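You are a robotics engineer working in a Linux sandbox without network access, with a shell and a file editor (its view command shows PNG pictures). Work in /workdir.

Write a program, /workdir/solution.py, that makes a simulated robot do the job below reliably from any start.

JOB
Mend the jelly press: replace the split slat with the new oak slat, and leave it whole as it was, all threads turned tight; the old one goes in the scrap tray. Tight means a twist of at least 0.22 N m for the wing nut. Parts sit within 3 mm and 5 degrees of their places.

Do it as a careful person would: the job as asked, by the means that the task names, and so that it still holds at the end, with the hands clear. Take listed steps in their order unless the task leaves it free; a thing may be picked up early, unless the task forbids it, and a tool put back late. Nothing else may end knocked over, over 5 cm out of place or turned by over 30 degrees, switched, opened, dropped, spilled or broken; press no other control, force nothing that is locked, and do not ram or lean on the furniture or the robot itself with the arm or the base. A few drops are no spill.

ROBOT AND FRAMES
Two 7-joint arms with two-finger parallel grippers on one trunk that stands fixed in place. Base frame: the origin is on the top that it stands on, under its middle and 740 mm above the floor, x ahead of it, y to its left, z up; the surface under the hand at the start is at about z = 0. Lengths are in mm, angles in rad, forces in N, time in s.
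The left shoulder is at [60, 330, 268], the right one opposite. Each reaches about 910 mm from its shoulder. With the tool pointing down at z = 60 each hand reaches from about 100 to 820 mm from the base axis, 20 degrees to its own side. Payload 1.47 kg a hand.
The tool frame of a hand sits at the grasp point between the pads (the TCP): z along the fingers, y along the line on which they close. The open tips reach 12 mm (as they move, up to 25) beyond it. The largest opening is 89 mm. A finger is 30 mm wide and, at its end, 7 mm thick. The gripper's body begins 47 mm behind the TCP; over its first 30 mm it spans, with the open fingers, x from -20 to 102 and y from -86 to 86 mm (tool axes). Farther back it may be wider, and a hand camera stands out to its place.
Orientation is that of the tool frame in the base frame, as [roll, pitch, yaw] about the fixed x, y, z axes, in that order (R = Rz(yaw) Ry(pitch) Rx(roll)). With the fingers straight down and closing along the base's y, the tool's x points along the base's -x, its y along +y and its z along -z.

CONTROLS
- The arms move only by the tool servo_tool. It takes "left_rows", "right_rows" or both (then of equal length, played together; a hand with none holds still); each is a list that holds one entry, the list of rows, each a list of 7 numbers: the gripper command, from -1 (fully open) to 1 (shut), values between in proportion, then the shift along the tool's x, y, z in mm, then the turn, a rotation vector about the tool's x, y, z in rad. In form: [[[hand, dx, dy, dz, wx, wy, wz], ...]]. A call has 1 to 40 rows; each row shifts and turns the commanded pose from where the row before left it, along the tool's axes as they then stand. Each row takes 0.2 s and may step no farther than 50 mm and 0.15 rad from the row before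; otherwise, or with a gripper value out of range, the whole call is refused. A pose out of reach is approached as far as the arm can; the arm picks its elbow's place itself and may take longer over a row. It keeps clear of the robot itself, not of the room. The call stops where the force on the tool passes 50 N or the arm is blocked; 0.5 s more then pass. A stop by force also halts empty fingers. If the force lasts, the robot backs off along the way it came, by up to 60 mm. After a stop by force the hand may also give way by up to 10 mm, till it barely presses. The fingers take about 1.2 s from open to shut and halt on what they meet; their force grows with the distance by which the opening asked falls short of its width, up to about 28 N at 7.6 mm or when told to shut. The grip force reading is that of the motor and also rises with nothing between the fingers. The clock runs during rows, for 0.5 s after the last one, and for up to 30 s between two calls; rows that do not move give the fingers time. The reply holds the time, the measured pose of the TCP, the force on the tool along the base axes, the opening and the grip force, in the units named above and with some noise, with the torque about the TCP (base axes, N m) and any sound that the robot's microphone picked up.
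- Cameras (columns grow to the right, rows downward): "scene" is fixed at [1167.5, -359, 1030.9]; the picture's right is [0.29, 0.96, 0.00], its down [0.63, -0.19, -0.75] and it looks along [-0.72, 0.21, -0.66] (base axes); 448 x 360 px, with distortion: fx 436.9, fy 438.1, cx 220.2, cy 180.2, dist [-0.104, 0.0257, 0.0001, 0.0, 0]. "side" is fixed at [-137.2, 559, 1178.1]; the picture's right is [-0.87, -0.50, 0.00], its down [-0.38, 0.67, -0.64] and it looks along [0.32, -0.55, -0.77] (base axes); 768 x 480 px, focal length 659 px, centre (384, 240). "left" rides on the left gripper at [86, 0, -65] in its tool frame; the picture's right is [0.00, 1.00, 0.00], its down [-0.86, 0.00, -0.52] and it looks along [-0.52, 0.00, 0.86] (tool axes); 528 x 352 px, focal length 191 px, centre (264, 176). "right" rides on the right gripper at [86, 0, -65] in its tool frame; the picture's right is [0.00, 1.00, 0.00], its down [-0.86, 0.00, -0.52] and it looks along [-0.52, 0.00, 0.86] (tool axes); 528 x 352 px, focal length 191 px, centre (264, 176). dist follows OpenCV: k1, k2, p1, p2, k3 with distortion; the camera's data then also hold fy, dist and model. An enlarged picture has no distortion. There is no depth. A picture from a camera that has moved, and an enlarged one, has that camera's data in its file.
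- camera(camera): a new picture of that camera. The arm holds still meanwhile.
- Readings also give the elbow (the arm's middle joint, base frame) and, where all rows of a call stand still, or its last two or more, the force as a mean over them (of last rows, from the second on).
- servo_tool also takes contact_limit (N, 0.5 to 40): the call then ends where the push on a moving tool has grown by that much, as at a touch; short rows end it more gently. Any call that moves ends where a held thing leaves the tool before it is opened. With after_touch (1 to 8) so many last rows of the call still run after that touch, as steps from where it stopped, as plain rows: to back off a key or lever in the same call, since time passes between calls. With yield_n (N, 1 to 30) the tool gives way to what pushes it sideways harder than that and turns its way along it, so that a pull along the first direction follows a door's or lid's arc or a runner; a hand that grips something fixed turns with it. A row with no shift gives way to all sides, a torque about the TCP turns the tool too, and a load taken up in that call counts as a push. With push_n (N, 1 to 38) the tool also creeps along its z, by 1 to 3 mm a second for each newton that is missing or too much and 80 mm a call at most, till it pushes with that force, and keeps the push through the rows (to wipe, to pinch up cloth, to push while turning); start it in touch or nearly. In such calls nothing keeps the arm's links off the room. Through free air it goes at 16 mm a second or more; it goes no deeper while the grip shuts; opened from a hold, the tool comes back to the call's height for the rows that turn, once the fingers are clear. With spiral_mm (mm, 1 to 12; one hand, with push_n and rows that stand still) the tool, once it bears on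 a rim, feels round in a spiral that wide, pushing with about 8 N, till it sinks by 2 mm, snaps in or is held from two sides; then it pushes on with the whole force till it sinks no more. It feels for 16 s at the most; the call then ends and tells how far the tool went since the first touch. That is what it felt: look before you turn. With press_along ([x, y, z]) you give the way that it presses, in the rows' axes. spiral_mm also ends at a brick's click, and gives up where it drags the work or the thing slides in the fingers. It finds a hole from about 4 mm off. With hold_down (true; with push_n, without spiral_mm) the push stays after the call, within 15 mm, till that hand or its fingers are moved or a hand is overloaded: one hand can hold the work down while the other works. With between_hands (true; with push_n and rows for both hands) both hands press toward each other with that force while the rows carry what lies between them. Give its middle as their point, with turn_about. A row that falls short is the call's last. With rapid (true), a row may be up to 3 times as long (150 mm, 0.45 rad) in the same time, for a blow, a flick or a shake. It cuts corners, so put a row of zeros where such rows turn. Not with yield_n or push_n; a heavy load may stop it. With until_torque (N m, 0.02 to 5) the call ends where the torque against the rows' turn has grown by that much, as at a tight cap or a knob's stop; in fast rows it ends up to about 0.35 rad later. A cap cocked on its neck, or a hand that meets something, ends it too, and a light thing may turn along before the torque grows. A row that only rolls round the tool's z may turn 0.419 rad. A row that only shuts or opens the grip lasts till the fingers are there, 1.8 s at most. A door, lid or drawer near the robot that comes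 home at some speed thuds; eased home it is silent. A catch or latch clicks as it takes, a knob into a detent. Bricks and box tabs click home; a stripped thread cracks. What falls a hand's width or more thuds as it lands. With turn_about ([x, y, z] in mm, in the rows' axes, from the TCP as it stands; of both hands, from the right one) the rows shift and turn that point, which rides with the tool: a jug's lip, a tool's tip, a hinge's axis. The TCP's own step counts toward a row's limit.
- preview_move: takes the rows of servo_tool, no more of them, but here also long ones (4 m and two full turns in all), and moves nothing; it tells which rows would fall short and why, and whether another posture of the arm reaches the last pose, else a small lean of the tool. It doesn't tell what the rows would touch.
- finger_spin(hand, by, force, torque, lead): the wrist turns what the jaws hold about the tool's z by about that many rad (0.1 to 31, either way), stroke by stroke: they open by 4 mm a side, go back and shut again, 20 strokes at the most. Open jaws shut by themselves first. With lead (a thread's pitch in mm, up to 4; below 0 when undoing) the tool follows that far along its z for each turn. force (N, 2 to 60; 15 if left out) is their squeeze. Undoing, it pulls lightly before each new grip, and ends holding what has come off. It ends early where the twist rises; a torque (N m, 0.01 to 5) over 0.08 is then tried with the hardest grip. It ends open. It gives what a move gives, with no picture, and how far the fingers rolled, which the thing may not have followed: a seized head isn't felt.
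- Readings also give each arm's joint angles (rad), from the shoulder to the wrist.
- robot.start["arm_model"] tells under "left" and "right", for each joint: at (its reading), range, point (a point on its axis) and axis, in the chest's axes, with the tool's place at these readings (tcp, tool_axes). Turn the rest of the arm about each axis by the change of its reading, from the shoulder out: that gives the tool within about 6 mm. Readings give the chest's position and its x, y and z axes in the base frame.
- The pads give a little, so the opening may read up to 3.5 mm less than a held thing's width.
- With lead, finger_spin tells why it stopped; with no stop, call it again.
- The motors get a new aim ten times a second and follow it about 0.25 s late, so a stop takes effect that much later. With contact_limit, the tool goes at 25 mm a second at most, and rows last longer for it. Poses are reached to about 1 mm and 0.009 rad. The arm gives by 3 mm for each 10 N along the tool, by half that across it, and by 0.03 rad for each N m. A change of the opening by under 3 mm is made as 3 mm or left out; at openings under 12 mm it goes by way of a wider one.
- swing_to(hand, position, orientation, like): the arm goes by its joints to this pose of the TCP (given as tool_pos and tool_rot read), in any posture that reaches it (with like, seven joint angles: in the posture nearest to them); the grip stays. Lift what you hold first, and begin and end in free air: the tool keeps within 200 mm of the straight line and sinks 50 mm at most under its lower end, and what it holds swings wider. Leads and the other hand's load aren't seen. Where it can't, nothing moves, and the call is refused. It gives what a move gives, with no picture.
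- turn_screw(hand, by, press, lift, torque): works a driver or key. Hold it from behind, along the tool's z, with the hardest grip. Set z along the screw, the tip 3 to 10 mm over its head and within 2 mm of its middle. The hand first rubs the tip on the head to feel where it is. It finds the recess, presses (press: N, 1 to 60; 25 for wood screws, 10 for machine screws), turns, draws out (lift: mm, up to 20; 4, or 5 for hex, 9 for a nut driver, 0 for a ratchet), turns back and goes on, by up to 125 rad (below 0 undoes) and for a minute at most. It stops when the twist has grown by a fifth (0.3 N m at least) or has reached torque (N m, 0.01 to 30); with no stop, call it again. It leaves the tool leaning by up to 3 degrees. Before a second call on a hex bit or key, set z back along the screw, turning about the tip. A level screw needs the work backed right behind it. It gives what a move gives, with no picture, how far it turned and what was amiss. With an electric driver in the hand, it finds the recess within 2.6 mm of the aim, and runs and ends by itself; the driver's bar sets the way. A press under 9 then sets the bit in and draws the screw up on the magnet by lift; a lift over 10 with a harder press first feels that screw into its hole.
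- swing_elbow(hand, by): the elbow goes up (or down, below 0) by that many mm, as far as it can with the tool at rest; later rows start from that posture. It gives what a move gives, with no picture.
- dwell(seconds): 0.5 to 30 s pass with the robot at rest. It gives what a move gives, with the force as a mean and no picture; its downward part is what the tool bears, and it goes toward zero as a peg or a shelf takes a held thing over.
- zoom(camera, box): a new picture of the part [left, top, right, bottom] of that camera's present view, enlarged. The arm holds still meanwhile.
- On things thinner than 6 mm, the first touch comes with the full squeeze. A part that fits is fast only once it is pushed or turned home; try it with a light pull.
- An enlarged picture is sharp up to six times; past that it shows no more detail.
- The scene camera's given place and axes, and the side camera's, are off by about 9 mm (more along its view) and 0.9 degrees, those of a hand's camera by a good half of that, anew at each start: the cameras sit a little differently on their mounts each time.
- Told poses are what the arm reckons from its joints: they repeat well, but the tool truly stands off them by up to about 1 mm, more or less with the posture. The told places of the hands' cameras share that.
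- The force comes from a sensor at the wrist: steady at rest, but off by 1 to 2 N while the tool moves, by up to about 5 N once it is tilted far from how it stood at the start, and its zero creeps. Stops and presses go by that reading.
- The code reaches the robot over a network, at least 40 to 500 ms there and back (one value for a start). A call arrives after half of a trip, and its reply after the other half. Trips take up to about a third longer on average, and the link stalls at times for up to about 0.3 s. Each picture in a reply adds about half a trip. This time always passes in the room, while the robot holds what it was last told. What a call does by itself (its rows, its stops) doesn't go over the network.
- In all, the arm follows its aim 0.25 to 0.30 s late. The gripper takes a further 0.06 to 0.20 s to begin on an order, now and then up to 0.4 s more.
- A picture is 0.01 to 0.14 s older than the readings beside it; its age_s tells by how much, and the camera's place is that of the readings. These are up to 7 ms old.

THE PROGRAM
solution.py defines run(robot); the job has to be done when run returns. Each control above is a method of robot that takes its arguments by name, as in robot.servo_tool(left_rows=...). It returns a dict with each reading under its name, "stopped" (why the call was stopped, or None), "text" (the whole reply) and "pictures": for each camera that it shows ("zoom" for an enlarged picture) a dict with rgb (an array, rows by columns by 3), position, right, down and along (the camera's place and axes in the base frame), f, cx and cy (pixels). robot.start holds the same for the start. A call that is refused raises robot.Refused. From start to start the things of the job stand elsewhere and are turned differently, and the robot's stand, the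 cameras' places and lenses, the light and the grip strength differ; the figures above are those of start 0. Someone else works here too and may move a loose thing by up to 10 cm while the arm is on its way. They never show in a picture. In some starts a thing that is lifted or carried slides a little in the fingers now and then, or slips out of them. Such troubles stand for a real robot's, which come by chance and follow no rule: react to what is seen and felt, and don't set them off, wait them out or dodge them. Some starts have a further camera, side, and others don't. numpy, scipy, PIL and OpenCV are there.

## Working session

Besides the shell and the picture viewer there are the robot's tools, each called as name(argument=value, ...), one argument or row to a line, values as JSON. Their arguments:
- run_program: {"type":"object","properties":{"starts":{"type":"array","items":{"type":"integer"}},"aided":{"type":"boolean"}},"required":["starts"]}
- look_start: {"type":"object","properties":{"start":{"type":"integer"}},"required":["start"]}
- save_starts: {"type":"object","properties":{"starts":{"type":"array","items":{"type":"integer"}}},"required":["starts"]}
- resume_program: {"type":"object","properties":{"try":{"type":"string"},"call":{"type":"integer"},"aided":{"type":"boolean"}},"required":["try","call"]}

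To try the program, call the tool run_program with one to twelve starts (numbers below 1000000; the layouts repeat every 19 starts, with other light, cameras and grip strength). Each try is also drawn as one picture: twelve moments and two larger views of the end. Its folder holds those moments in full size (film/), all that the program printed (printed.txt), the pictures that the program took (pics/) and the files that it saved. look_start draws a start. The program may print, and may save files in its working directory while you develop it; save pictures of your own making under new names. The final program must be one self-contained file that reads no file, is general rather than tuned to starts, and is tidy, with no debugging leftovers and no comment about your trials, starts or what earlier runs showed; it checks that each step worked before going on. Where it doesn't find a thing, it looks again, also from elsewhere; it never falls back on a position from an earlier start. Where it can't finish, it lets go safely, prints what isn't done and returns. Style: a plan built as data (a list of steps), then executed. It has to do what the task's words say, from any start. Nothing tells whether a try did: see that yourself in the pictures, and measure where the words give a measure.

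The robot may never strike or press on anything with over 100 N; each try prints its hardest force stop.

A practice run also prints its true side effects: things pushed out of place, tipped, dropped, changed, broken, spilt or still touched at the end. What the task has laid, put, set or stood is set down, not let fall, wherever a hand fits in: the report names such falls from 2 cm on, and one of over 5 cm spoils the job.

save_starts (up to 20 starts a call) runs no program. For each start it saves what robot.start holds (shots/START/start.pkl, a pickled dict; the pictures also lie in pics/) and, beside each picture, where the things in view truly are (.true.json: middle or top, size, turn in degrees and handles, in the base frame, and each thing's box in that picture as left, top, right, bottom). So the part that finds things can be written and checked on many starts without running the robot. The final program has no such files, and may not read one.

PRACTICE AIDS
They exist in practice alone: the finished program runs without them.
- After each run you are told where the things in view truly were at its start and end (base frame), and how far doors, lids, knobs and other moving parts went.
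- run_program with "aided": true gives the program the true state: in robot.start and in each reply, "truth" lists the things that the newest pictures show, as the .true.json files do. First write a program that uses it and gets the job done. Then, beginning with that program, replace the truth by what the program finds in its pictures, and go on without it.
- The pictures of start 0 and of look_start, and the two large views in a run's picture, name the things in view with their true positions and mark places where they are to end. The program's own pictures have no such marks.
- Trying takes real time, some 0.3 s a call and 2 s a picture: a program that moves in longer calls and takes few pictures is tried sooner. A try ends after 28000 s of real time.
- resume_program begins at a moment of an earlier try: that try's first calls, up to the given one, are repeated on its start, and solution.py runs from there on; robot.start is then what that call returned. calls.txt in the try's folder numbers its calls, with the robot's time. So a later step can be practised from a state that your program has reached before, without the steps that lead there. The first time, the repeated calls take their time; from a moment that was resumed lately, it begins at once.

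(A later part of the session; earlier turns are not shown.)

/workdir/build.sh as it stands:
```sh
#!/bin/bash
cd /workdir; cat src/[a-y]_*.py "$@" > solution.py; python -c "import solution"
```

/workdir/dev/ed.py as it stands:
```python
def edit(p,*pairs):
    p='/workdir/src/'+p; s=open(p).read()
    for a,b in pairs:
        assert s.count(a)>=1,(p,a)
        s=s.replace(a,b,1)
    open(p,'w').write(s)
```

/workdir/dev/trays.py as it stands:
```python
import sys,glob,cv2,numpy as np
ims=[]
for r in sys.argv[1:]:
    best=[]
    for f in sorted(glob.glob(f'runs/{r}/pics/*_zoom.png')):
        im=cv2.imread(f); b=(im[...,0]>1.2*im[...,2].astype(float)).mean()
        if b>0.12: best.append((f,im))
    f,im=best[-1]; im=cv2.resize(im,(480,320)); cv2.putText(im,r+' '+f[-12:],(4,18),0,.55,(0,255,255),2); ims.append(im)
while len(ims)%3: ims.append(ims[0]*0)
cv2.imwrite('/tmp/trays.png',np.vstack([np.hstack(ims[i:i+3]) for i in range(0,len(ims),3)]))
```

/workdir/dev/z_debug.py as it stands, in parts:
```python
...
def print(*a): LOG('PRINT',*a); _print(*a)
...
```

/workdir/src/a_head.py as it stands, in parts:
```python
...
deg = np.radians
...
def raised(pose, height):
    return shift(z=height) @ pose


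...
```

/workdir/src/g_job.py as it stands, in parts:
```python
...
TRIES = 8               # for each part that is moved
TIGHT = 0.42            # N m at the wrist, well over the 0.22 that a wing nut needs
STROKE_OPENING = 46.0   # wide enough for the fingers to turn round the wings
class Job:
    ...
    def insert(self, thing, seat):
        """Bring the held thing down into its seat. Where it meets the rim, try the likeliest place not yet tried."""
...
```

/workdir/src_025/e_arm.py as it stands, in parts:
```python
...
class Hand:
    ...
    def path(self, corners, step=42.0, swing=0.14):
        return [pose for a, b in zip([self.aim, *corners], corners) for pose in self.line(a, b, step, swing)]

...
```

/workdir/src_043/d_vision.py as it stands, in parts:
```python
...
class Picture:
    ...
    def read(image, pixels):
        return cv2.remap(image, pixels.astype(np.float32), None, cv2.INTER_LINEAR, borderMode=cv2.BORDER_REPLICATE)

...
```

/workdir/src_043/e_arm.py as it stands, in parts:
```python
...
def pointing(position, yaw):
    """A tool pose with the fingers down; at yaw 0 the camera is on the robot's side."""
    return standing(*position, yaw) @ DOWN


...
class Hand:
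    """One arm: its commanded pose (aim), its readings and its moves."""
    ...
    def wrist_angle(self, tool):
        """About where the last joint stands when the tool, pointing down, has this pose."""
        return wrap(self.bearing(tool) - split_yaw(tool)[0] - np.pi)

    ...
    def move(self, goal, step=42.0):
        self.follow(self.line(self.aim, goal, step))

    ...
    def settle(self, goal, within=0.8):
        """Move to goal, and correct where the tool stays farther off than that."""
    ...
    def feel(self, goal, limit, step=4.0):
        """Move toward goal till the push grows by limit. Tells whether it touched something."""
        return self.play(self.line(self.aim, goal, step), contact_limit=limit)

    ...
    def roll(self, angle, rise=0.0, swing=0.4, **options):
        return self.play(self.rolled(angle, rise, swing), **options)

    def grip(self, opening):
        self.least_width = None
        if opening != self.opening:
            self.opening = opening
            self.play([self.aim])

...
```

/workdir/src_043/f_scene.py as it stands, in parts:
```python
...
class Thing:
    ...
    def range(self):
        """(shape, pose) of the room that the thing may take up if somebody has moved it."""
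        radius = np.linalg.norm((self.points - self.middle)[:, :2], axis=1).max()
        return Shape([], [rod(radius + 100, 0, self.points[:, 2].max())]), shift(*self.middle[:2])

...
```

```bash
cd /workdir && rm -rf src_044; cp -r src src_044; python dev/trays.py 044_start223; tail -3 runs/044_start219/calls.txt; tail -3 runs/044_start221/calls.txt
cat > /tmp/probe.py <<'E'


def run(robot):
    a = robot.dwell(seconds=0.5); robot_start = a
    class R:
        start = a
        def __getattr__(s, n): return getattr(robot, n)
    hand = Hand(R(), "right")
    def nuts():
        return [t for t in robot.camera(camera="scene").get("truth", []) + robot.camera(camera="right").get("truth", [])
                if t["name"] == "wing nut" and "centre" in t]
    seen = {tuple(t["centre"]): t for t in nuts()}
    for c, t in seen.items():
        def yaw_now():
            return sorted({u["yaw"] for u in nuts() if np.hypot(u["centre"][0] - c[0], u["centre"][1] - c[1]) < 8})
        tool = min((pointing((c[0], c[1], 219.5), deg(t["yaw"]) + k * np.pi) for k in (0, 1)), key=lambda p: abs(hand.wrist_angle(p)))
        hand.grip(46); hand.move(raised(hand.aim, 330 - hand.aim[2, 3])); hand.move(raised(tool, 110)); hand.settle(raised(tool, 25)); hand.feel(tool, 5, 3.0)
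        zero = hand.twist; hand.grip(0)
        out = []
        for _ in range(25):
            hand.roll(-0.025); out.append(round(hand.twist - zero, 2))
            if out[-1] > 0.27: break
        hand.grip(46)
        print("nut", c, "yaw before", t["yaw"], "tightening", out, "yaw after", yaw_now())
        hand.settle(tool); zero = hand.twist; hand.grip(0); out = []
        for _ in range(24):
            hand.roll(0.04); out.append(round(hand.twist - zero, 2))
        hand.grip(46)
        print("   loosening", out, "yaw after", yaw_now())
        hand.move(raised(hand.aim, 110))
E
./build.sh /tmp/probe.py
```

```text
659 1092.8 s zoom
660 1093.9 s servo_tool
661 1094.9 s servo_tool
654 1253.6 s zoom
655 1255.8 s servo_tool
656 1256.9 s servo_tool
```

View /tmp/trays.png

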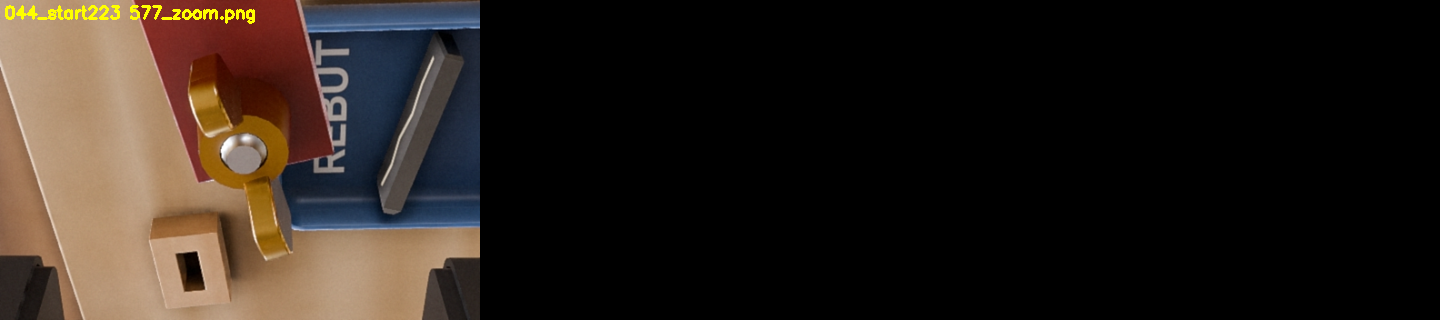

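resume_program(
  try="044_start219",
  call=661,
  aided=true,
)

```text
start 219: the program ran to its end; ended at 1203 s after 109 calls; force stops 0; side effects: none; picture: runs/045_start219/film.png
truly, at the start (base frame, mm): jelly press base middle [228.0, -81.0, 109.0], turned -65.0 degrees; oak slat middle [222.0, -375.0, 52.0], turned -87.0 degrees; oak slat middle [205.0, -121.0, 68.0], turned -29.0 degrees; oak slat middle [233.0, -126.0, 68.0], turned 7.0 degrees; oak slat middle [259.0, -115.0, 68.0], turned 43.0 degrees; oak slat middle [273.0, -90.0, 68.0], turned 79.0 degrees; oak slat middle [270.0, -62.0, 68.0], turned 115.0 degrees; oak slat middle [251.0, -41.0, 68.0], turned 151.0 degrees; oak slat middle [223.0, -35.0, 68.0], turned -173.0 degrees; oak slat middle [197.0, -47.0, 68.0], turned -137.0 degrees; oak slat middle [183.0, -72.0, 68.0], turned -101.0 degrees; cage hoop middle [228.0, -81.0, 104.0], turned -65.0 degrees; filling collar middle [228.0, -81.0, 123.0], turned -65.0 degrees; press yoke middle [228.0, -81.0, 183.0], turned -65.0 degrees; wing nut middle [192.0, -2.0, 202.0], turned -65.0 degrees; wing nut middle [264.0, -160.0, 202.0], turned -65.0 degrees
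truly, at the end (base frame, mm): jelly press base middle [227.0, -83.0, 109.0], turned -65.0 degrees; oak slat middle [185.0, -102.0, 68.0], turned -66.0 degrees; oak slat middle [232.0, -129.0, 68.0], turned 7.0 degrees; oak slat middle [258.0, -117.0, 68.0], turned 43.0 degrees; oak slat middle [272.0, -92.0, 68.0], turned 79.0 degrees; oak slat middle [269.0, -64.0, 68.0], turned 115.0 degrees; oak slat middle [250.0, -43.0, 68.0], turned 151.0 degrees; oak slat middle [222.0, -37.0, 68.0], turned -173.0 degrees; oak slat middle [196.0, -49.0, 68.0], turned -137.0 degrees; oak slat middle [182.0, -74.0, 68.0], turned -101.0 degrees; cage hoop middle [227.0, -82.0, 104.0], turned -66.0 degrees; filling collar middle [227.0, -83.0, 123.0], turned -66.0 degrees; press yoke middle [228.0, -83.0, 183.0], turned -65.0 degrees; wing nut middle [191.0, -4.0, 202.0], turned -72.0 degrees; wing nut middle [263.0, -162.0, 202.0], turned 140.0 degrees; split slat middle [332.0, -354.0, 27.0], turned 53.0 degrees
nut (191.0, -4.0, 202.0) yaw before -107.0 tightening [np.float64(0.12), np.float64(0.11), np.float64(0.09), np.float64(0.08), np.float64(0.07), np.float64(0.05), np.float64(0.04), np.float64(0.03), np.float64(0.02), np.float64(0.0), np.float64(0.0), np.float64(-0.02), np.float64(-0.04), np.float64(0.15), np.float64(0.42)] yaw after [-108.0]
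   loosening [np.float64(-0.11), np.float64(-0.06), np.float64(-0.06), np.float64(-0.03), np.float64(-0.03), np.float64(0.0), np.float64(0.02), np.float64(-0.02), np.float64(-0.43), np.float64(-0.26), np.float64(-0.25), np.float64(-0.28), np.float64(-0.25), np.float64(-0.23), np.float64(-0.19), np.float64(-0.17), np.float64(-0.13), np.float64(-0.11), np.float64(-0.05), np.float64(-0.07), np.float64(-0.07), np.float64(-0.06), np.float64(-0.02), np.float64(-0.04)] yaw after [-72.0]
nut (263.0, -162.0, 202.0) yaw before 104.0 tightening [np.float64(0.12), np.float64(0.04), np.float64(0.09), np.float64(0.08), np.float64(0.07), np.float64(0.07), np.float64(0.06), np.float64(0.04), np.float64(0.03), np.float64(-0.02), np.float64(0.0), np.float64(-0.02), np.float64(0.0), np.float64(0.32)] yaw after [104.0]
   loosening [np.float64(-0.09), np.float64(-0.09), np.float64(-0.07), np.float64(-0.05), np.float64(-0.02), np.float64(-0.01), np.float64(0.0), np.float64(0.03), np.float64(-0.34), np.float64(-0.5), np.float64(-0.28), np.float64(-0.26), np.float64(-0.28), np.float64(-0.2), np.float64(-0.23), np.float64(-0.16), np.float64(-0.19), np.float64(-0.14), np.float64(-0.1), np.float64(-0.08), np.float64(-0.09), np.float64(-0.08), np.float64(-0.06), np.float64(-0.06)] yaw after [140.0]
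```

```bash
cd /workdir && python - <<'E'
s=open('/tmp/probe.py').read()
a=s.index('        out = []\n'); 
s=s[:a]+'''        out = []
        for k in range(34):
            if hand.roll(-0.05): out.append("stop")
            out.append(round(float(hand.twist - zero), 2))
            extra = [l for l in hand.reply["text"].split("\\n") if "sound" in l or "crack" in l]
            if extra: out.append(extra)
            if k % 6 == 5: out.append(("yaw", yaw_now()))
        hand.grip(46)
        print("nut", c, "yaw before", t["yaw"], "tightening", out, "yaw after", yaw_now())
        hand.move(raised(hand.aim, 110))
'''
open('/tmp/probe2.py','w').write(s)
E
./build.sh /tmp/probe2.py
```

```text
(no output)
```

resume_program(
  try="044_start219",
  call=661,
  aided=true,
)

```text
start 219: the program ran to its end; ended at 1195 s after 111 calls; force stops 0; side effects: none; picture: runs/046_start219/film.png
truly, at the start (base frame, mm): jelly press base middle [228.0, -81.0, 109.0], turned -65.0 degrees; oak slat middle [222.0, -375.0, 52.0], turned -87.0 degrees; oak slat middle [205.0, -121.0, 68.0], turned -29.0 degrees; oak slat middle [233.0, -126.0, 68.0], turned 7.0 degrees; oak slat middle [259.0, -115.0, 68.0], turned 43.0 degrees; oak slat middle [273.0, -90.0, 68.0], turned 79.0 degrees; oak slat middle [270.0, -62.0, 68.0], turned 115.0 degrees; oak slat middle [251.0, -41.0, 68.0], turned 151.0 degrees; oak slat middle [223.0, -35.0, 68.0], turned -173.0 degrees; oak slat middle [197.0, -47.0, 68.0], turned -137.0 degrees; oak slat middle [183.0, -72.0, 68.0], turned -101.0 degrees; cage hoop middle [228.0, -81.0, 104.0], turned -65.0 degrees; filling collar middle [228.0, -81.0, 123.0], turned -65.0 degrees; press yoke middle [228.0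, -81.0, 183.0], turned -65.0 degrees; wing nut middle [192.0, -2.0, 202.0], turned -65.0 degrees; wing nut middle [264.0, -160.0, 202.0], turned -65.0 degrees
truly, at the end (base frame, mm): jelly press base middle [226.0, -86.0, 109.0], turned -70.0 degrees; oak slat middle [183.0, -102.0, 68.0], turned -70.0 degrees; oak slat middle [227.0, -132.0, 68.0], turned 2.0 degrees; oak slat middle [254.0, -123.0, 68.0], turned 38.0 degrees; oak slat middle [270.0, -99.0, 68.0], turned 74.0 degrees; oak slat middle [270.0, -71.0, 68.0], turned 110.0 degrees; oak slat middle [252.0, -48.0, 68.0], turned 146.0 degrees; oak slat middle [225.0, -40.0, 68.0], turned -178.0 degrees; oak slat middle [198.0, -50.0, 68.0], turned -142.0 degrees; oak slat middle [182.0, -73.0, 68.0], turned -106.0 degrees; cage hoop middle [226.0, -86.0, 104.0], turned -71.0 degrees; filling collar middle [227.0, -86.0, 123.0], turned -71.0 degrees; press yoke middle [227.0, -86.0, 183.0], turned -70.0 degrees; wing nut middle [197.0, -4.0, 202.0], turned -150.0 degrees; wing nut middle [255.0, -168.0, 202.0], turned 70.0 degrees; split slat middle [332.0, -354.0, 27.0], turned 60.0 degrees
nut (191.0, -4.0, 202.0) yaw before -107.0 tightening [0.11, 0.08, 0.06, 0.02, 0.01, -0.03, ('yaw', [-107.0]), 0.2, 0.46, 0.53, 0.69, 0.67, 0.82, ('yaw', [-119.0]), 0.85, 0.94, 1.0, 1.08, 1.1, 1.16, ('yaw', [-133.0]), 1.29, 1.27, 1.31, 1.33, 1.44, 1.0, ('yaw', [-143.0, -142.0]), 0.99, 0.94, 0.98, 0.96, 0.97, 0.98, ('yaw', [-144.0]), 0.93, 0.97, 0.92, 0.91] yaw after [-146.0]
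nut (263.0, -162.0, 202.0) yaw before 104.0 tightening [0.12, 0.08, 0.07, 0.04, 0.0, -0.01, ('yaw', [103.0]), 0.05, 0.65, 0.73, 0.62, 0.86, 0.77, ('yaw', [92.0, 93.0]), 1.0, 0.98, 1.07, 1.18, 1.12, 1.19, ('yaw', [80.0]), 1.28, 1.35, 0.94, 0.96, 0.95, 0.97, ('yaw', [75.0]), 0.96, 0.95, 0.95, 0.94, 0.94, 0.88, ('yaw', [73.0]), 0.76, 0.58, 0.6, 0.53] yaw after []
```

```bash
cd /workdir && python - <<'E'
import sys; sys.path.insert(0,'dev')
from ed import edit
edit('g_job.py',('TIGHT = 0.42 ','TIGHT = 0.55 '))
E
./build.sh && python dev/lint.py; diff clean_044.py solution.py; cp solution.py clean_047.py; rm -rf src_047; cp -r src src_047
```

```text
1012c1012
< TIGHT = 0.42            # N m at the wrist, well over the 0.22 that a wing nut needs
---
> TIGHT = 0.55            # N m at the wrist, well over the 0.22 that a wing nut needs
```

run_program(
  starts=[224,225,226,227,228,229,230,231,232,233,234,235],
  aided=false,
)

```text
start 224: the program ran to its end; ended at 1113 s after 631 calls; force stops 0; side effects: none; picture: runs/047_start224/film.png
truly, at the start (base frame, mm): jelly press base middle [318.0, 62.0, 109.0], turned -143.0 degrees; oak slat middle [244.0, -305.0, 52.0], turned -91.0 degrees; oak slat middle [274.0, 76.0, 68.0], turned -107.0 degrees; oak slat middle [274.0, 47.0, 68.0], turned -71.0 degrees; oak slat middle [291.0, 24.0, 68.0], turned -35.0 degrees; oak slat middle [319.0, 16.0, 68.0], turned 1.0 degrees; oak slat middle [345.0, 25.0, 68.0], turned 37.0 degrees; oak slat middle [362.0, 49.0, 68.0], turned 73.0 degrees; oak slat middle [317.0, 108.0, 68.0], turned -179.0 degrees; cage hoop middle [318.0, 62.0, 104.0], turned -143.0 degrees; filling collar middle [318.0, 62.0, 123.0], turned -143.0 degrees;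 press yoke middle [318.0, 62.0, 183.0], turned -143.0 degrees; wing nut middle [387.0, 114.0, 202.0], turned -143.0 degrees; wing nut middle [248.0, 10.0, 202.0], turned -143.0 degrees; split slat middle [290.0, 99.0, 68.0], turned -143.0 degrees; scrap tray inside top [354.0, -291.0, 16.0], turned -92.0 degrees
truly, at the end (base frame, mm): jelly press base middle [316.0, 63.0, 109.0], turned -143.0 degrees; oak slat middle [288.0, 100.0, 68.0], turned -143.0 degrees; oak slat middle [272.0, 76.0, 68.0], turned -107.0 degrees; oak slat middle [273.0, 48.0, 68.0], turned -71.0 degrees; oak slat middle [290.0, 25.0, 68.0], turned -35.0 degrees; oak slat middle [317.0, 17.0, 68.0], turned 1.0 degrees; oak slat middle [344.0, 26.0, 68.0], turned 37.0 degrees; oak slat middle [360.0, 49.0, 68.0], turned 73.0 degrees; oak slat middle [316.0, 109.0, 68.0], turned -179.0 degrees; cage hoop middle [316.0, 63.0, 104.0], turned -143.0 degrees; filling collar middle [314.0, 63.0, 123.0], turned -160.0 degrees; press yoke middle [316.0, 63.0, 183.0], turned -143.0 degrees; wing nut middle [386.0, 115.0, 202.0], turned 110.0 degrees; wing nut middle [247.0, 11.0, 202.0], turned -63.0 degrees; split slat middle [355.0, -289.0, 27.0], turned -101.0 degrees; scrap tray inside top [353.0, -291.0, 16.0], turned -92.0 degrees

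start 225: the program ran to its end; ended at 1045 s after 661 calls; force stops 0; side effects: none; picture: runs/047_start225/film.png
truly, at the start (base frame, mm): jelly press base middle [391.0, -127.0, 109.0], turned -101.0 degrees; oak slat middle [328.0, -351.0, 52.0], turned -90.0 degrees; oak slat middle [350.0, -146.0, 68.0], turned -65.0 degrees; oak slat middle [369.0, -167.0, 68.0], turned -29.0 degrees; oak slat middle [397.0, -172.0, 68.0], turned 7.0 degrees; oak slat middle [423.0, -161.0, 68.0], turned 43.0 degrees; oak slat middle [436.0, -136.0, 68.0], turned 79.0 degrees; oak slat middle [433.0, -107.0, 68.0], turned 115.0 degrees; oak slat middle [414.0, -87.0, 68.0], turned 151.0 degrees; oak slat middle [386.0, -81.0, 68.0], turned -173.0 degrees; oak slat middle [360.0, -93.0, 68.0], turned -137.0 degrees; cage hoop middle [391.0, -127.0, 104.0], turned -101.0 degrees; filling collar middle [391.0, -127.0, 123.0], turned -101.0 degrees; press yoke middle [391.0, -127.0, 183.0], turned -101.0 degrees; wing nut middle [408.0, -41.0, 202.0], turned -101.0 degrees; wing nut middle [374.0, -212.0, 202.0], turned -101.0 degrees
truly, at the end (base frame, mm): jelly press base middle [392.0, -127.0, 109.0], turned -102.0 degrees; oak slat middle [347.0, -118.0, 68.0], turned -102.0 degrees; oak slat middle [350.0, -146.0, 68.0], turned -66.0 degrees; oak slat middle [398.0, -173.0, 68.0], turned 7.0 degrees; oak slat middle [423.0, -161.0, 68.0], turned 43.0 degrees; oak slat middle [437.0, -136.0, 68.0], turned 79.0 degrees; oak slat middle [434.0, -108.0, 68.0], turned 115.0 degrees; oak slat middle [415.0, -87.0, 68.0], turned 150.0 degrees; oak slat middle [387.0, -82.0, 68.0], turned -173.0 degrees; oak slat middle [361.0, -93.0,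 68.0], turned -137.0 degrees; cage hoop middle [393.0, -127.0, 104.0], turned -100.0 degrees; filling collar middle [393.0, -128.0, 123.0], turned -100.0 degrees; press yoke middle [393.0, -128.0, 183.0], turned -101.0 degrees; wing nut middle [410.0, -42.0, 202.0], turned 90.0 degrees; wing nut middle [375.0, -212.0, 202.0], turned 72.0 degrees; split slat middle [432.0, -336.0, 27.0], turned 153.0 degrees

start 226: the program ran to its end; ended at 1174 s after 647 calls; force stops 0; side effects: none; picture: runs/047_start226/film.png
truly, at the start (base frame, mm): jelly press base middle [299.0, 126.0, 109.0], turned -114.0 degrees; oak slat middle [203.0, -156.0, 52.0], turned -93.0 degrees; oak slat middle [254.0, 116.0, 68.0], turned -78.0 degrees; oak slat middle [269.0, 92.0, 68.0], turned -42.0 degrees; oak slat middle [295.0, 80.0, 68.0], turned -6.0 degrees; oak slat middle [323.0, 86.0, 68.0], turned 30.0 degrees; oak slat middle [341.0, 108.0, 68.0], turned 66.0 degrees; oak slat middle [344.0, 136.0, 68.0], turned 102.0 degrees; oak slat middle [330.0, 160.0, 68.0], turned 138.0 degrees; oak slat middle [304.0, 172.0, 68.0], turned 174.0 degrees; oak slat middle [276.0, 166.0, 68.0], turned -150.0 degrees; cage hoop middle [299.0, 126.0, 104.0], turned -114.0 degrees; filling collar middle [299.0, 126.0, 123.0], turned -114.0 degrees; press yoke middle [299.0, 126.0, 183.0], turned -114.0 degrees; wing nut middle [334.0, 206.0, 202.0], turned -114.0 degrees; wing nut middle [264.0, 46.0, 202.0], turned -114.0 degrees
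truly, at the end (base frame, mm): jelly press base middle [299.0, 126.0, 109.0], turned -114.0 degrees; oak slat middle [257.0, 145.0, 68.0], turned -114.0 degrees; oak slat middle [254.0, 117.0, 68.0], turned -78.0 degrees; oak slat middle [268.0, 92.0, 68.0], turned -42.0 degrees; oak slat middle [322.0, 86.0, 68.0], turned 30.0 degrees; oak slat middle [341.0, 108.0, 68.0], turned 66.0 degrees; oak slat middle [344.0, 136.0, 68.0], turned 102.0 degrees; oak slat middle [330.0, 160.0, 68.0], turned 138.0 degrees; oak slat middle [303.0, 172.0, 68.0], turned 174.0 degrees; oak slat middle [276.0, 166.0, 68.0], turned -150.0 degrees; cage hoop middle [299.0, 127.0, 104.0], turned -117.0 degrees; filling collar middle [300.0, 127.0, 123.0], turned -111.0 degrees; press yoke middle [300.0, 127.0, 183.0], turned -114.0 degrees; wing nut middle [334.0, 206.0, 202.0], turned 114.0 degrees; wing nut middle [264.0, 47.0, 202.0], turned 116.0 degrees; split slat middle [314.0, -222.0, 27.0], turned -154.0 degrees

start 227: the program ran to its end; ended at 1231 s after 713 calls; force stops 0; side effects: none; picture: runs/047_start227/film.png
truly, at the start (base frame, mm): jelly press base middle [350.0, 89.0, 109.0], turned -111.0 degrees; oak slat middle [296.0, -70.0, 52.0], turned -87.0 degrees; oak slat middle [306.0, 77.0, 68.0], turned -75.0 degrees; oak slat middle [321.0, 53.0, 68.0], turned -39.0 degrees; oak slat middle [347.0, 43.0, 68.0], turned -3.0 degrees; oak slat middle [375.0, 50.0, 68.0], turned 33.0 degrees; oak slat middle [393.0, 72.0, 68.0], turned 69.0 degrees; oak slat middle [395.0, 101.0, 68.0], turned 105.0 degrees; oak slat middle [325.0, 128.0, 68.0], turned -147.0 degrees; cage hoop middle [350.0, 89.0, 104.0], turned -111.0 degrees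; filling collar middle [350.0, 89.0, 123.0], turned -111.0 degrees; press yoke middle [350.0, 89.0, 183.0], turned -111.0 degrees; wing nut middle [382.0, 170.0, 202.0], turned -111.0 degrees; wing nut middle [318.0, 8.0, 202.0], turned -111.0 degrees; split slat middle [307.0, 106.0, 68.0], turned -111.0 degrees; scrap tray inside top [410.0, -127.0, 16.0], turned -87.0 degrees
truly, at the end (base frame, mm): jelly press base middle [335.0, 76.0, 109.0], turned -104.0 degrees; oak slat middle [290.0, 87.0, 68.0], turned -104.0 degrees; oak slat middle [292.0, 59.0, 68.0], turned -68.0 degrees; oak slat middle [310.0, 37.0, 68.0], turned -31.0 degrees; oak slat middle [338.0, 30.0, 68.0], turned 4.0 degrees; oak slat middle [365.0, 41.0, 68.0], turned 40.0 degrees; oak slat middle [380.0, 65.0, 68.0], turned 76.0 degrees; oak slat middle [378.0, 93.0, 68.0], turned 112.0 degrees; oak slat middle [305.0, 111.0, 68.0], turned -140.0 degrees; cage hoop middle [335.0, 76.0, 104.0], turned -104.0 degrees; filling collar middle [336.0, 75.0, 123.0], turned -104.0 degrees; press yoke middle [335.0, 76.0, 183.0], turned -104.0 degrees; wing nut middle [355.0, 161.0, 202.0], turned 111.0 degrees; wing nut middle [314.0, -8.0, 202.0], turned -74.0 degrees; split slat middle [410.0, -130.0, 27.0], turned 55.0 degrees; scrap tray inside top [410.0, -127.0, 16.0], turned -87.0 degrees
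second wing nut: the second wing nut would not turn
second wing nut: the second wing nut would not turn

start 228: the program ran to its end; ended at 1114 s after 686 calls; force stops 0; side effects: none; picture: runs/047_start228/film.png
truly, at the start (base frame, mm): jelly press base middle [295.0, 53.0, 109.0], turned -115.0 degrees; oak slat middle [253.0, -267.0, 52.0], turned -89.0 degrees; oak slat middle [249.0, 44.0, 68.0], turned -79.0 degrees; oak slat middle [289.0, 7.0, 68.0], turned -7.0 degrees; oak slat middle [317.0, 12.0, 68.0], turned 29.0 degrees; oak slat middle [336.0, 33.0, 68.0], turned 65.0 degrees; oak slat middle [340.0, 61.0, 68.0], turned 101.0 degrees; oak slat middle [326.0, 86.0, 68.0], turned 137.0 degrees; oak slat middle [301.0, 98.0, 68.0], turned 173.0 degrees; oak slat middle [273.0, 93.0, 68.0], turned -151.0 degrees; cage hoop middle [295.0, 53.0, 104.0], turned -115.0 degrees; filling collar middle [295.0, 53.0, 123.0], turned -115.0 degrees; press yoke middle [295.0, 53.0, 183.0], turned -115.0 degrees; wing nut middle [332.0, 131.0, 202.0], turned -115.0 degrees; wing nut middle [257.0, -26.0, 202.0], turned -115.0 degrees; split slat middle [253.0, 72.0, 68.0], turned -115.0 degrees
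truly, at the end (base frame, mm): jelly press base middle [295.0, 52.0, 109.0], turned -116.0 degrees; oak slat middle [254.0, 72.0, 68.0], turned -115.0 degrees; oak slat middle [250.0, 44.0, 68.0], turned -79.0 degrees; oak slat middle [289.0, 6.0, 68.0], turned -7.0 degrees; oak slat middle [317.0, 11.0, 68.0], turned 29.0 degrees; oak slat middle [336.0, 32.0, 68.0], turned 65.0 degrees; oak slat middle [340.0, 60.0, 68.0], turned 101.0 degrees; oak slat middle [327.0, 85.0, 68.0], turned 136.0 degrees; oak slat middle [301.0, 98.0, 68.0], turned 172.0 degrees; oak slat middle [273.0, 93.0, 68.0], turned -152.0 degrees; cage hoop middle [295.0, 52.0, 104.0], turned -116.0 degrees; filling collar middle [296.0, 51.0, 123.0], turned -107.0 degrees; press yoke middle [295.0, 52.0, 183.0], turned -115.0 degrees; wing nut middle [333.0, 130.0, 202.0], turned 109.0 degrees; wing nut middle [257.0, -26.0, 202.0], turned 109.0 degrees; split slat middle [348.0, -179.0, 27.0], turned -56.0 degrees
collar: the collar was not where it had been

start 229: the program ran to its end; ended at 1197 s after 655 calls; force stops 0; side effects: none; picture: runs/047_start229/film.png
truly, at the start (base frame, mm): jelly press base middle [375.0, -82.0, 109.0], turned -113.0 degrees; oak slat middle [311.0, -332.0, 52.0], turned -89.0 degrees; oak slat middle [331.0, -93.0, 68.0], turned -77.0 degrees; oak slat middle [345.0, -117.0, 68.0], turned -41.0 degrees; oak slat middle [371.0, -128.0, 68.0], turned -5.0 degrees; oak slat middle [399.0, -122.0, 68.0], turned 31.0 degrees; oak slat middle [418.0, -100.0, 68.0], turned 67.0 degrees; oak slat middle [420.0, -72.0, 68.0], turned 103.0 degrees; oak slat middle [406.0, -48.0, 68.0], turned 139.0 degrees; oak slat middle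 [379.0, -36.0, 68.0], turned 175.0 degrees; oak slat middle [352.0, -43.0, 68.0], turned -149.0 degrees; cage hoop middle [375.0, -82.0, 104.0], turned -113.0 degrees; filling collar middle [375.0, -82.0, 123.0], turned -113.0 degrees; press yoke middle [375.0, -82.0, 183.0], turned -113.0 degrees; wing nut middle [410.0, -2.0, 202.0], turned -113.0 degrees; wing nut middle [341.0, -162.0, 202.0], turned -113.0 degrees
truly, at the end (base frame, mm): jelly press base middle [376.0, -83.0, 109.0], turned -113.0 degrees; oak slat middle [334.0, -64.0, 68.0], turned -113.0 degrees; oak slat middle [331.0, -92.0, 68.0], turned -77.0 degrees; oak slat middle [372.0, -128.0, 68.0], turned -5.0 degrees; oak slat middle [400.0, -122.0, 68.0], turned 31.0 degrees; oak slat middle [418.0, -101.0, 68.0], turned 67.0 degrees; oak slat middle [421.0, -73.0, 68.0], turned 103.0 degrees; oak slat middle [406.0, -48.0, 68.0], turned 139.0 degrees; oak slat middle [380.0, -37.0, 68.0], turned 175.0 degrees; oak slat middle [352.0, -43.0, 68.0], turned -149.0 degrees; cage hoop middle [377.0, -83.0, 104.0], turned -113.0 degrees; filling collar middle [376.0, -82.0, 123.0], turned -113.0 degrees; press yoke middle [376.0, -82.0, 183.0], turned -113.0 degrees; wing nut middle [410.0, -3.0, 202.0], turned 94.0 degrees; wing nut middle [342.0, -162.0, 202.0], turned 80.0 degrees; split slat middle [433.0, -316.0, 27.0], turned -154.0 degrees
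second wing nut: it slipped out of the fingers

start 230: the program ran to its end; ended at 1059 s after 646 calls; force stops 0; side effects: none; picture: runs/047_start230/film.png
truly, at the start (base frame, mm): jelly press base middle [289.0, -9.0, 109.0], turned -111.0 degrees; oak slat middle [196.0, -220.0, 52.0], turned -94.0 degrees; oak slat middle [245.0, -21.0, 68.0], turned -75.0 degrees; oak slat middle [286.0, -55.0, 68.0], turned -3.0 degrees; oak slat middle [314.0, -48.0, 68.0], turned 33.0 degrees; oak slat middle [332.0, -26.0, 68.0], turned 69.0 degrees; oak slat middle [334.0, 3.0, 68.0], turned 105.0 degrees; oak slat middle [318.0, 26.0, 68.0], turned 141.0 degrees; oak slat middle [264.0, 30.0, 68.0], turned -147.0 degrees; cage hoop middle [289.0, -9.0, 104.0], turned -111.0 degrees; filling collar middle [289.0, -9.0, 123.0], turned -111.0 degrees; press yoke middle [289.0, -9.0, 183.0], turned -111.0 degrees; wing nut middle [321.0, 72.0, 202.0], turned -111.0 degrees; wing nut middle [257.0, -90.0, 202.0], turned -111.0 degrees; split slat middle [246.0, 8.0, 68.0], turned -111.0 degrees; scrap tray inside top [309.0, -231.0, 16.0], turned -12.0 degrees
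truly, at the end (base frame, mm): jelly press base middle [289.0, -8.0, 109.0], turned -112.0 degrees; oak slat middle [246.0, 8.0, 68.0], turned -112.0 degrees; oak slat middle [244.0, -20.0, 68.0], turned -76.0 degrees; oak slat middle [286.0, -54.0, 68.0], turned -4.0 degrees; oak slat middle [313.0, -47.0, 68.0], turned 32.0 degrees; oak slat middle [331.0, -25.0, 68.0], turned 68.0 degrees; oak slat middle [333.0, 3.0, 68.0], turned 105.0 degrees; oak slat middle [318.0, 27.0, 68.0], turned 140.0 degrees; oak slat middle [264.0, 31.0, 68.0], turned -148.0 degrees; cage hoop middle [288.0, -8.0, 104.0], turned -112.0 degrees; filling collar middle [289.0, -8.0, 123.0], turned -110.0 degrees; press yoke middle [290.0, -8.0, 183.0], turned -111.0 degrees; wing nut middle [321.0, 73.0, 202.0], turned 112.0 degrees; wing nut middle [257.0, -89.0, 202.0], turned 106.0 degrees; split slat middle [310.0, -229.0, 27.0], turned 167.0 degrees; scrap tray inside top [309.0, -230.0, 16.0], turned -12.0 degrees

start 231: the program ran to its end; ended at 1196 s after 654 calls; force stops 0; side effects: none; picture: runs/047_start231/film.png
truly, at the start (base frame, mm): jelly press base middle [278.0, 91.0, 109.0], turned -72.0 degrees; oak slat middle [207.0, -158.0, 52.0], turned -90.0 degrees; oak slat middle [250.0, 54.0, 68.0], turned -36.0 degrees; oak slat middle [277.0, 45.0, 68.0], turned 0.0 degrees; oak slat middle [305.0, 54.0, 68.0], turned 36.0 degrees; oak slat middle [321.0, 77.0, 68.0], turned 72.0 degrees; oak slat middle [322.0, 105.0, 68.0], turned 108.0 degrees; oak slat middle [305.0, 128.0, 68.0], turned 144.0 degrees; oak slat middle [278.0, 137.0, 68.0], turned 180.0 degrees; oak slat middle [251.0, 129.0, 68.0], turned -144.0 degrees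; oak slat middle [234.0, 106.0, 68.0], turned -108.0 degrees; cage hoop middle [278.0, 91.0, 104.0], turned -72.0 degrees; filling collar middle [278.0, 91.0, 123.0], turned -72.0 degrees; press yoke middle [278.0, 91.0, 183.0], turned -72.0 degrees; wing nut middle [252.0, 174.0, 202.0], turned -72.0 degrees; wing nut middle [304.0, 8.0, 202.0], turned -72.0 degrees
truly, at the end (base frame, mm): jelly press base middle [278.0, 90.0, 109.0], turned -73.0 degrees; oak slat middle [234.0, 76.0, 68.0], turned -73.0 degrees; oak slat middle [251.0, 53.0, 68.0], turned -37.0 degrees; oak slat middle [305.0, 52.0, 68.0], turned 35.0 degrees; oak slat middle [321.0, 75.0, 68.0], turned 71.0 degrees; oak slat middle [322.0, 104.0, 68.0], turned 107.0 degrees; oak slat middle [305.0, 127.0, 68.0], turned 143.0 degrees; oak slat middle [279.0, 136.0, 68.0], turned 179.0 degrees; oak slat middle [251.0, 128.0, 68.0], turned -145.0 degrees; oak slat middle [234.0, 105.0, 68.0], turned -109.0 degrees; cage hoop middle [277.0, 91.0, 104.0], turned -73.0 degrees; filling collar middle [278.0, 91.0, 123.0], turned -74.0 degrees; press yoke middle [278.0, 91.0, 183.0], turned -73.0 degrees; wing nut middle [252.0, 173.0, 202.0], turned 122.0 degrees; wing nut middle [304.0, 7.0, 202.0], turned -74.0 degrees; split slat middle [321.0, -218.0, 27.0], turned -165.0 degrees

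start 232: the program ran to its end; ended at 1105 s after 645 calls; force stops 0; side effects: none; picture: runs/047_start232/film.png
truly, at the start (base frame, mm): jelly press base middle [354.0, 58.0, 109.0], turned -129.0 degrees; oak slat middle [268.0, -259.0, 52.0], turned -95.0 degrees; oak slat middle [308.0, 61.0, 68.0], turned -93.0 degrees; oak slat middle [315.0, 33.0, 68.0], turned -57.0 degrees; oak slat middle [337.0, 15.0, 68.0], turned -21.0 degrees; oak slat middle [366.0, 13.0, 68.0], turned 15.0 degrees; oak slat middle [390.0, 29.0, 68.0], turned 51.0 degrees; oak slat middle [400.0, 55.0, 68.0], turned 87.0 degrees; oak slat middle [393.0, 83.0, 68.0], turned 123.0 degrees; cage hoop middle [354.0, 58.0, 104.0], turned -129.0 degrees; filling collar middle [354.0, 58.0, 123.0], turned -129.0 degrees; press yoke middle [354.0, 58.0, 183.0], turned -129.0 degrees; wing nut middle [409.0, 125.0, 202.0], turned -129.0 degrees; wing nut middle [299.0, -9.0, 202.0], turned -129.0 degrees; scrap tray inside top [374.0, -330.0, 16.0], turned -95.0 degrees
truly, at the end (base frame, mm): jelly press base middle [353.0, 57.0, 109.0], turned -130.0 degrees; oak slat middle [318.0, 86.0, 68.0], turned -129.0 degrees; oak slat middle [307.0, 60.0, 68.0], turned -94.0 degrees; oak slat middle [315.0, 32.0, 68.0], turned -58.0 degrees; oak slat middle [365.0, 12.0, 68.0], turned 14.0 degrees; oak slat middle [389.0, 27.0, 68.0], turned 50.0 degrees; oak slat middle [399.0, 54.0, 68.0], turned 86.0 degrees; oak slat middle [392.0, 81.0, 68.0], turned 122.0 degrees; cage hoop middle [354.0, 57.0, 104.0], turned -129.0 degrees; filling collar middle [353.0, 57.0, 123.0], turned -129.0 degrees; press yoke middle [354.0, 57.0, 183.0], turned -130.0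 degrees; wing nut middle [409.0, 124.0, 202.0], turned 102.0 degrees; wing nut middle [298.0, -10.0, 202.0], turned -77.0 degrees; split slat middle [376.0, -331.0, 27.0], turned -85.0 degrees; scrap tray inside top [374.0, -330.0, 16.0], turned -95.0 degrees; press board middle [344.0, -65.0, 14.0], turned -95.0 degrees

start 233: the program ran to its end; ended at 1024 s after 655 calls; force stops 0; side effects: none; picture: runs/047_start233/film.png
truly, at the start (base frame, mm): jelly press base middle [336.0, 100.0, 109.0], turned -90.0 degrees; oak slat middle [312.0, -170.0, 52.0], turned -86.0 degrees; oak slat middle [299.0, 72.0, 68.0], turned -54.0 degrees; oak slat middle [322.0, 56.0, 68.0], turned -18.0 degrees; oak slat middle [350.0, 56.0, 68.0], turned 18.0 degrees; oak slat middle [373.0, 73.0, 68.0], turned 54.0 degrees; oak slat middle [382.0, 100.0, 68.0], turned 90.0 degrees; oak slat middle [373.0, 127.0, 68.0], turned 126.0 degrees; oak slat middle [350.0, 143.0, 68.0], turned 162.0 degrees; oak slat middle [321.0, 143.0, 68.0], turned -162.0 degrees; oak slat middle [298.0, 126.0, 68.0], turned -126.0 degrees; cage hoop middle [336.0, 100.0, 104.0], turned -90.0 degrees; filling collar middle [336.0, 100.0, 123.0], turned -90.0 degrees; press yoke middle [336.0, 100.0, 183.0], turned -90.0 degrees; wing nut middle [335.0, 187.0, 202.0], turned -90.0 degrees; wing nut middle [336.0, 13.0, 202.0], turned -90.0 degrees
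truly, at the end (base frame, mm): jelly press base middle [335.0, 98.0, 109.0], turned -90.0 degrees; oak slat middle [289.0, 98.0, 68.0], turned -90.0 degrees; oak slat middle [298.0, 71.0, 68.0], turned -54.0 degrees; oak slat middle [350.0, 54.0, 68.0], turned 18.0 degrees; oak slat middle [373.0, 71.0, 68.0], turned 54.0 degrees; oak slat middle [381.0, 98.0, 68.0], turned 90.0 degrees; oak slat middle [372.0, 125.0, 68.0], turned 126.0 degrees; oak slat middle [349.0, 142.0, 68.0], turned 162.0 degrees; oak slat middle [321.0, 142.0, 68.0], turned -162.0 degrees; oak slat middle [298.0, 125.0, 68.0], turned -126.0 degrees; cage hoop middle [335.0, 99.0, 104.0], turned -90.0 degrees; filling collar middle [336.0, 98.0, 123.0], turned -90.0 degrees; press yoke middle [335.0, 97.0, 183.0], turned -90.0 degrees; wing nut middle [335.0, 185.0, 202.0], turned 114.0 degrees; wing nut middle [336.0, 11.0, 202.0], turned -74.0 degrees; split slat middle [419.0, -153.0, 27.0], turned -16.0 degrees

start 234: the program ran to its end; ended at 1012 s after 661 calls; force stops 0; side effects: none; picture: runs/047_start234/film.png
truly, at the start (base frame, mm): jelly press base middle [237.0, -73.0, 109.0], turned -87.0 degrees; oak slat middle [205.0, -235.0, 52.0], turned -90.0 degrees; oak slat middle [201.0, -101.0, 68.0], turned -51.0 degrees; oak slat middle [225.0, -117.0, 68.0], turned -15.0 degrees; oak slat middle [253.0, -116.0, 68.0], turned 21.0 degrees; oak slat middle [275.0, -98.0, 68.0], turned 57.0 degrees; oak slat middle [283.0, -70.0, 68.0], turned 93.0 degrees; oak slat middle [273.0, -44.0, 68.0], turned 129.0 degrees; oak slat middle [221.0, -30.0, 68.0], turned -159.0 degrees; oak slat middle [198.0, -47.0, 68.0], turned -123.0 degrees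; cage hoop middle [237.0, -73.0, 104.0], turned -87.0 degrees; filling collar middle [237.0, -73.0, 123.0], turned -87.0 degrees; press yoke middle [237.0, -73.0, 183.0], turned -87.0 degrees; wing nut middle [233.0, 14.0, 202.0], turned -87.0 degrees; wing nut middle [241.0, -159.0, 202.0], turned -87.0 degrees; split slat middle [191.0, -75.0, 68.0], turned -87.0 degrees
truly, at the end (base frame, mm): jelly press base middle [238.0, -73.0, 109.0], turned -87.0 degrees; oak slat middle [192.0, -75.0, 68.0], turned -87.0 degrees; oak slat middle [202.0, -102.0, 68.0], turned -51.0 degrees; oak slat middle [254.0, -116.0, 68.0], turned 21.0 degrees; oak slat middle [277.0, -98.0, 68.0], turned 57.0 degrees; oak slat middle [284.0, -71.0, 68.0], turned 93.0 degrees; oak slat middle [274.0, -44.0, 68.0], turned 129.0 degrees; oak slat middle [222.0, -30.0, 68.0], turned -159.0 degrees; oak slat middle [200.0, -48.0, 68.0], turned -123.0 degrees; cage hoop middle [238.0, -73.0, 104.0], turned -88.0 degrees; filling collar middle [238.0, -73.0, 123.0], turned -87.0 degrees; press yoke middle [238.0, -73.0, 183.0], turned -88.0 degrees; wing nut middle [234.0, 14.0, 202.0], turned 120.0 degrees; wing nut middle [242.0, -160.0, 202.0], turned -89.0 degrees; split slat middle [320.0, -297.0, 27.0], turned 30.0 degrees; scrap tray inside top [317.0, -297.0, 16.0], turned -90.0 degrees

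start 235: the program ran to its end; ended at 1061 s after 636 calls; force stops 0; side effects: none; picture: runs/047_start235/film.png
truly, at the start (base frame, mm): jelly press base middle [371.0, 91.0, 109.0], turned -77.0 degrees; oak slat middle [275.0, -224.0, 52.0], turned -96.0 degrees; oak slat middle [341.0, 56.0, 68.0], turned -41.0 degrees; oak slat middle [367.0, 45.0, 68.0], turned -5.0 degrees; oak slat middle [395.0, 51.0, 68.0], turned 31.0 degrees; oak slat middle [375.0, 136.0, 68.0], turned 175.0 degrees; oak slat middle [348.0, 130.0, 68.0], turned -149.0 degrees; oak slat middle [329.0, 109.0, 68.0], turned -113.0 degrees; cage hoop middle [371.0, 91.0, 104.0], turned -77.0 degrees; filling collar middle [371.0, 91.0, 123.0], turned -77.0 degrees; press yoke middle [371.0, 91.0, 183.0], turned -77.0 degrees; wing nut middle [352.0, 175.0, 202.0], turned -77.0 degrees; wing nut middle [391.0, 6.0, 202.0], turned -77.0 degrees; split slat middle [326.0, 80.0, 68.0], turned -77.0 degrees; scrap tray inside top [379.0, -298.0, 16.0], turned -96.0 degrees
truly, at the end (base frame, mm): jelly press base middle [372.0, 92.0, 109.0], turned -77.0 degrees; oak slat middle [328.0, 81.0, 68.0], turned -78.0 degrees; oak slat middle [342.0, 57.0, 68.0], turned -41.0 degrees; oak slat middle [368.0, 46.0, 68.0], turned -5.0 degrees; oak slat middle [396.0, 52.0, 68.0], turned 31.0 degrees; oak slat middle [377.0, 138.0, 68.0], turned 175.0 degrees; oak slat middle [349.0, 131.0, 68.0], turned -149.0 degrees; oak slat middle [330.0, 110.0, 68.0], turned -113.0 degrees; cage hoop middle [372.0, 92.0, 104.0], turned -79.0 degrees; filling collar middle [373.0, 92.0, 123.0], turned -76.0 degrees; press yoke middle [373.0, 91.0, 183.0], turned -77.0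 degrees; wing nut middle [353.0, 176.0, 202.0], turned -67.0 degrees; wing nut middle [392.0, 7.0, 202.0], turned 93.0 degrees; split slat middle [380.0, -298.0, 27.0], turned -101.0 degrees; scrap tray inside top [379.0, -298.0, 16.0], turned -96.0 degrees; press board middle [356.0, -32.0, 14.0], turned -96.0 degrees
```

```bash
cd /workdir && cat runs/047_start227/printed.txt; sed -n 100,175p runs/047_start227/calls.txt | tr '\n' ';'; ls runs/047_start227/pics | head -60 | tr '\n' ' '; ./build.sh dev/z_debug.py
```

```text
second wing nut: the second wing nut would not turn
second wing nut: the second wing nut would not turn
100 190.0 s servo_tool;101 192.4 s servo_tool;102 193.4 s servo_tool;103 195.2 s servo_tool;104 197.6 s servo_tool;105 199.2 s servo_tool;106 200.4 s servo_tool;107 200.8 s preview_move;108 201.2 s preview_move;109 201.8 s preview_move;110 202.5 s preview_move;111 206.2 s servo_tool;112 206.4 s zoom;113 209.7 s servo_tool;114 212.5 s servo_tool;115 213.9 s servo_tool;116 215.6 s servo_tool;117 216.8 s servo_tool;118 218.2 s servo_tool;119 219.2 s servo_tool;120 219.5 s zoom;121 220.0 s preview_move;122 223.0 s servo_tool;123 224.0 s servo_tool;124 224.3 s zoom;125 225.9 s servo_tool;126 228.6 s servo_tool;127 229.6 s servo_tool;128 230.6 s servo_tool;129 231.6 s servo_tool;130 232.6 s servo_tool;131 235.2 s servo_tool;132 237.1 s servo_tool;133 239.7 s servo_tool;134 241.3 s servo_tool;135 243.7 s servo_tool;136 244.7 s servo_tool;137 246.3 s servo_tool;138 248.7 s servo_tool;139 250.1 s servo_tool;140 252.5 s servo_tool;141 253.5 s servo_tool;142 255.4 s servo_tool;143 257.9 s servo_tool;144 259.5 s servo_tool;145 262.0 s servo_tool;146 263.0 s servo_tool;147 264.0 s servo_tool;148 265.8 s servo_tool;149 268.2 s servo_tool;150 269.9 s servo_tool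;151 272.5 s servo_tool;152 273.5 s servo_tool;153 275.4 s servo_tool;154 277.8 s servo_tool;155 279.4 s servo_tool;156 282.0 s servo_tool;157 283.0 s servo_tool;158 284.6 s servo_tool;159 287.0 s servo_tool;160 288.6 s servo_tool;161 291.1 s servo_tool;162 292.1 s servo_tool;163 293.9 s servo_tool;164 296.3 s servo_tool;165 297.7 s servo_tool;166 300.1 s servo_tool;167 301.1 s servo_tool;168 302.9 s servo_tool;169 306.1 s servo_tool;170 308.6 s servo_tool;171 311.0 s servo_tool;172 312.0 s servo_tool;173 313.8 s servo_tool;174 316.4 s servo_tool;175 317.8 s servo_tool;000_left.json 000_left.png 000_right.json 000_right.png 000_scene.json 000_scene.png 000_side.json 000_side.png 005_right.json 005_right.png 008_right.json 008_right.png 011_zoom.json 011_zoom.png 013_zoom.json 013_zoom.png 016_zoom.json 016_zoom.png 019_zoom.json 019_zoom.png 023_right.json 023_right.png 026_right.json 026_right.png 029_zoom.json 029_zoom.png 035_zoom.json 035_zoom.png 138_zoom.json 138_zoom.png 147_zoom.json 147_zoom.png 151_zoom.json 151_zoom.png 251_zoom.json 251_zoom.png 253_zoom.json 253_zoom.png 256_zoom.json 256_zoom.png 258_zoom.json 258_zoom.png 260_zoom.json 260_zoom.png 262_zoom.json 262_zoom.png 266_zoom.json 266_zoom.png 279_zoom.json 279_zoom.png 281_zoom.json 281_zoom.png 283_zoom.json 283_zoom.png 285_zoom.json 285_zoom.png 287_zoom.json 287_zoom.png 290_zoom.json 290_zoom.png 
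```

run_program(
  starts=[227],
  aided=true,
)

```text
start 227: the program ran to its end; ended at 1153 s after 668 calls; force stops 0; side effects: none; picture: runs/048_start227/film.png
truly, at the start (base frame, mm): jelly press base middle [350.0, 89.0, 109.0], turned -111.0 degrees; oak slat middle [296.0, -70.0, 52.0], turned -87.0 degrees; oak slat middle [306.0, 77.0, 68.0], turned -75.0 degrees; oak slat middle [321.0, 53.0, 68.0], turned -39.0 degrees; oak slat middle [347.0, 43.0, 68.0], turned -3.0 degrees; oak slat middle [375.0, 50.0, 68.0], turned 33.0 degrees; oak slat middle [393.0, 72.0, 68.0], turned 69.0 degrees; oak slat middle [395.0, 101.0, 68.0], turned 105.0 degrees; oak slat middle [325.0, 128.0, 68.0], turned -147.0 degrees; cage hoop middle [350.0, 89.0, 104.0], turned -111.0 degrees; filling collar middle [350.0, 89.0, 123.0], turned -111.0 degrees; press yoke middle [350.0, 89.0, 183.0], turned -111.0 degrees; wing nut middle [382.0, 170.0, 202.0], turned -111.0 degrees; wing nut middle [318.0, 8.0, 202.0], turned -111.0 degrees; split slat middle [307.0, 106.0, 68.0], turned -111.0 degrees; scrap tray inside top [410.0, -127.0, 16.0], turned -87.0 degrees
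truly, at the end (base frame, mm): jelly press base middle [349.0, 88.0, 109.0], turned -112.0 degrees; oak slat middle [306.0, 104.0, 68.0], turned -112.0 degrees; oak slat middle [305.0, 76.0, 68.0], turned -75.0 degrees; oak slat middle [320.0, 52.0, 68.0], turned -40.0 degrees; oak slat middle [346.0, 42.0, 68.0], turned -4.0 degrees; oak slat middle [374.0, 49.0, 68.0], turned 32.0 degrees; oak slat middle [392.0, 71.0, 68.0], turned 68.0 degrees; oak slat middle [394.0, 99.0, 68.0], turned 104.0 degrees; oak slat middle [325.0, 126.0, 68.0], turned -148.0 degrees; cage hoop middle [349.0, 88.0, 104.0], turned -112.0 degrees; filling collar middle [349.0, 87.0, 123.0], turned -111.0 degrees; press yoke middle [350.0, 88.0, 183.0], turned -112.0 degrees; wing nut middle [381.0, 168.0, 202.0], turned 112.0 degrees; wing nut middle [317.0, 7.0, 202.0], turned -77.0 degrees; split slat middle [411.0, -126.0, 27.0], turned 92.0 degrees; scrap tray inside top [410.0, -127.0, 16.0], turned -87.0 degrees
```

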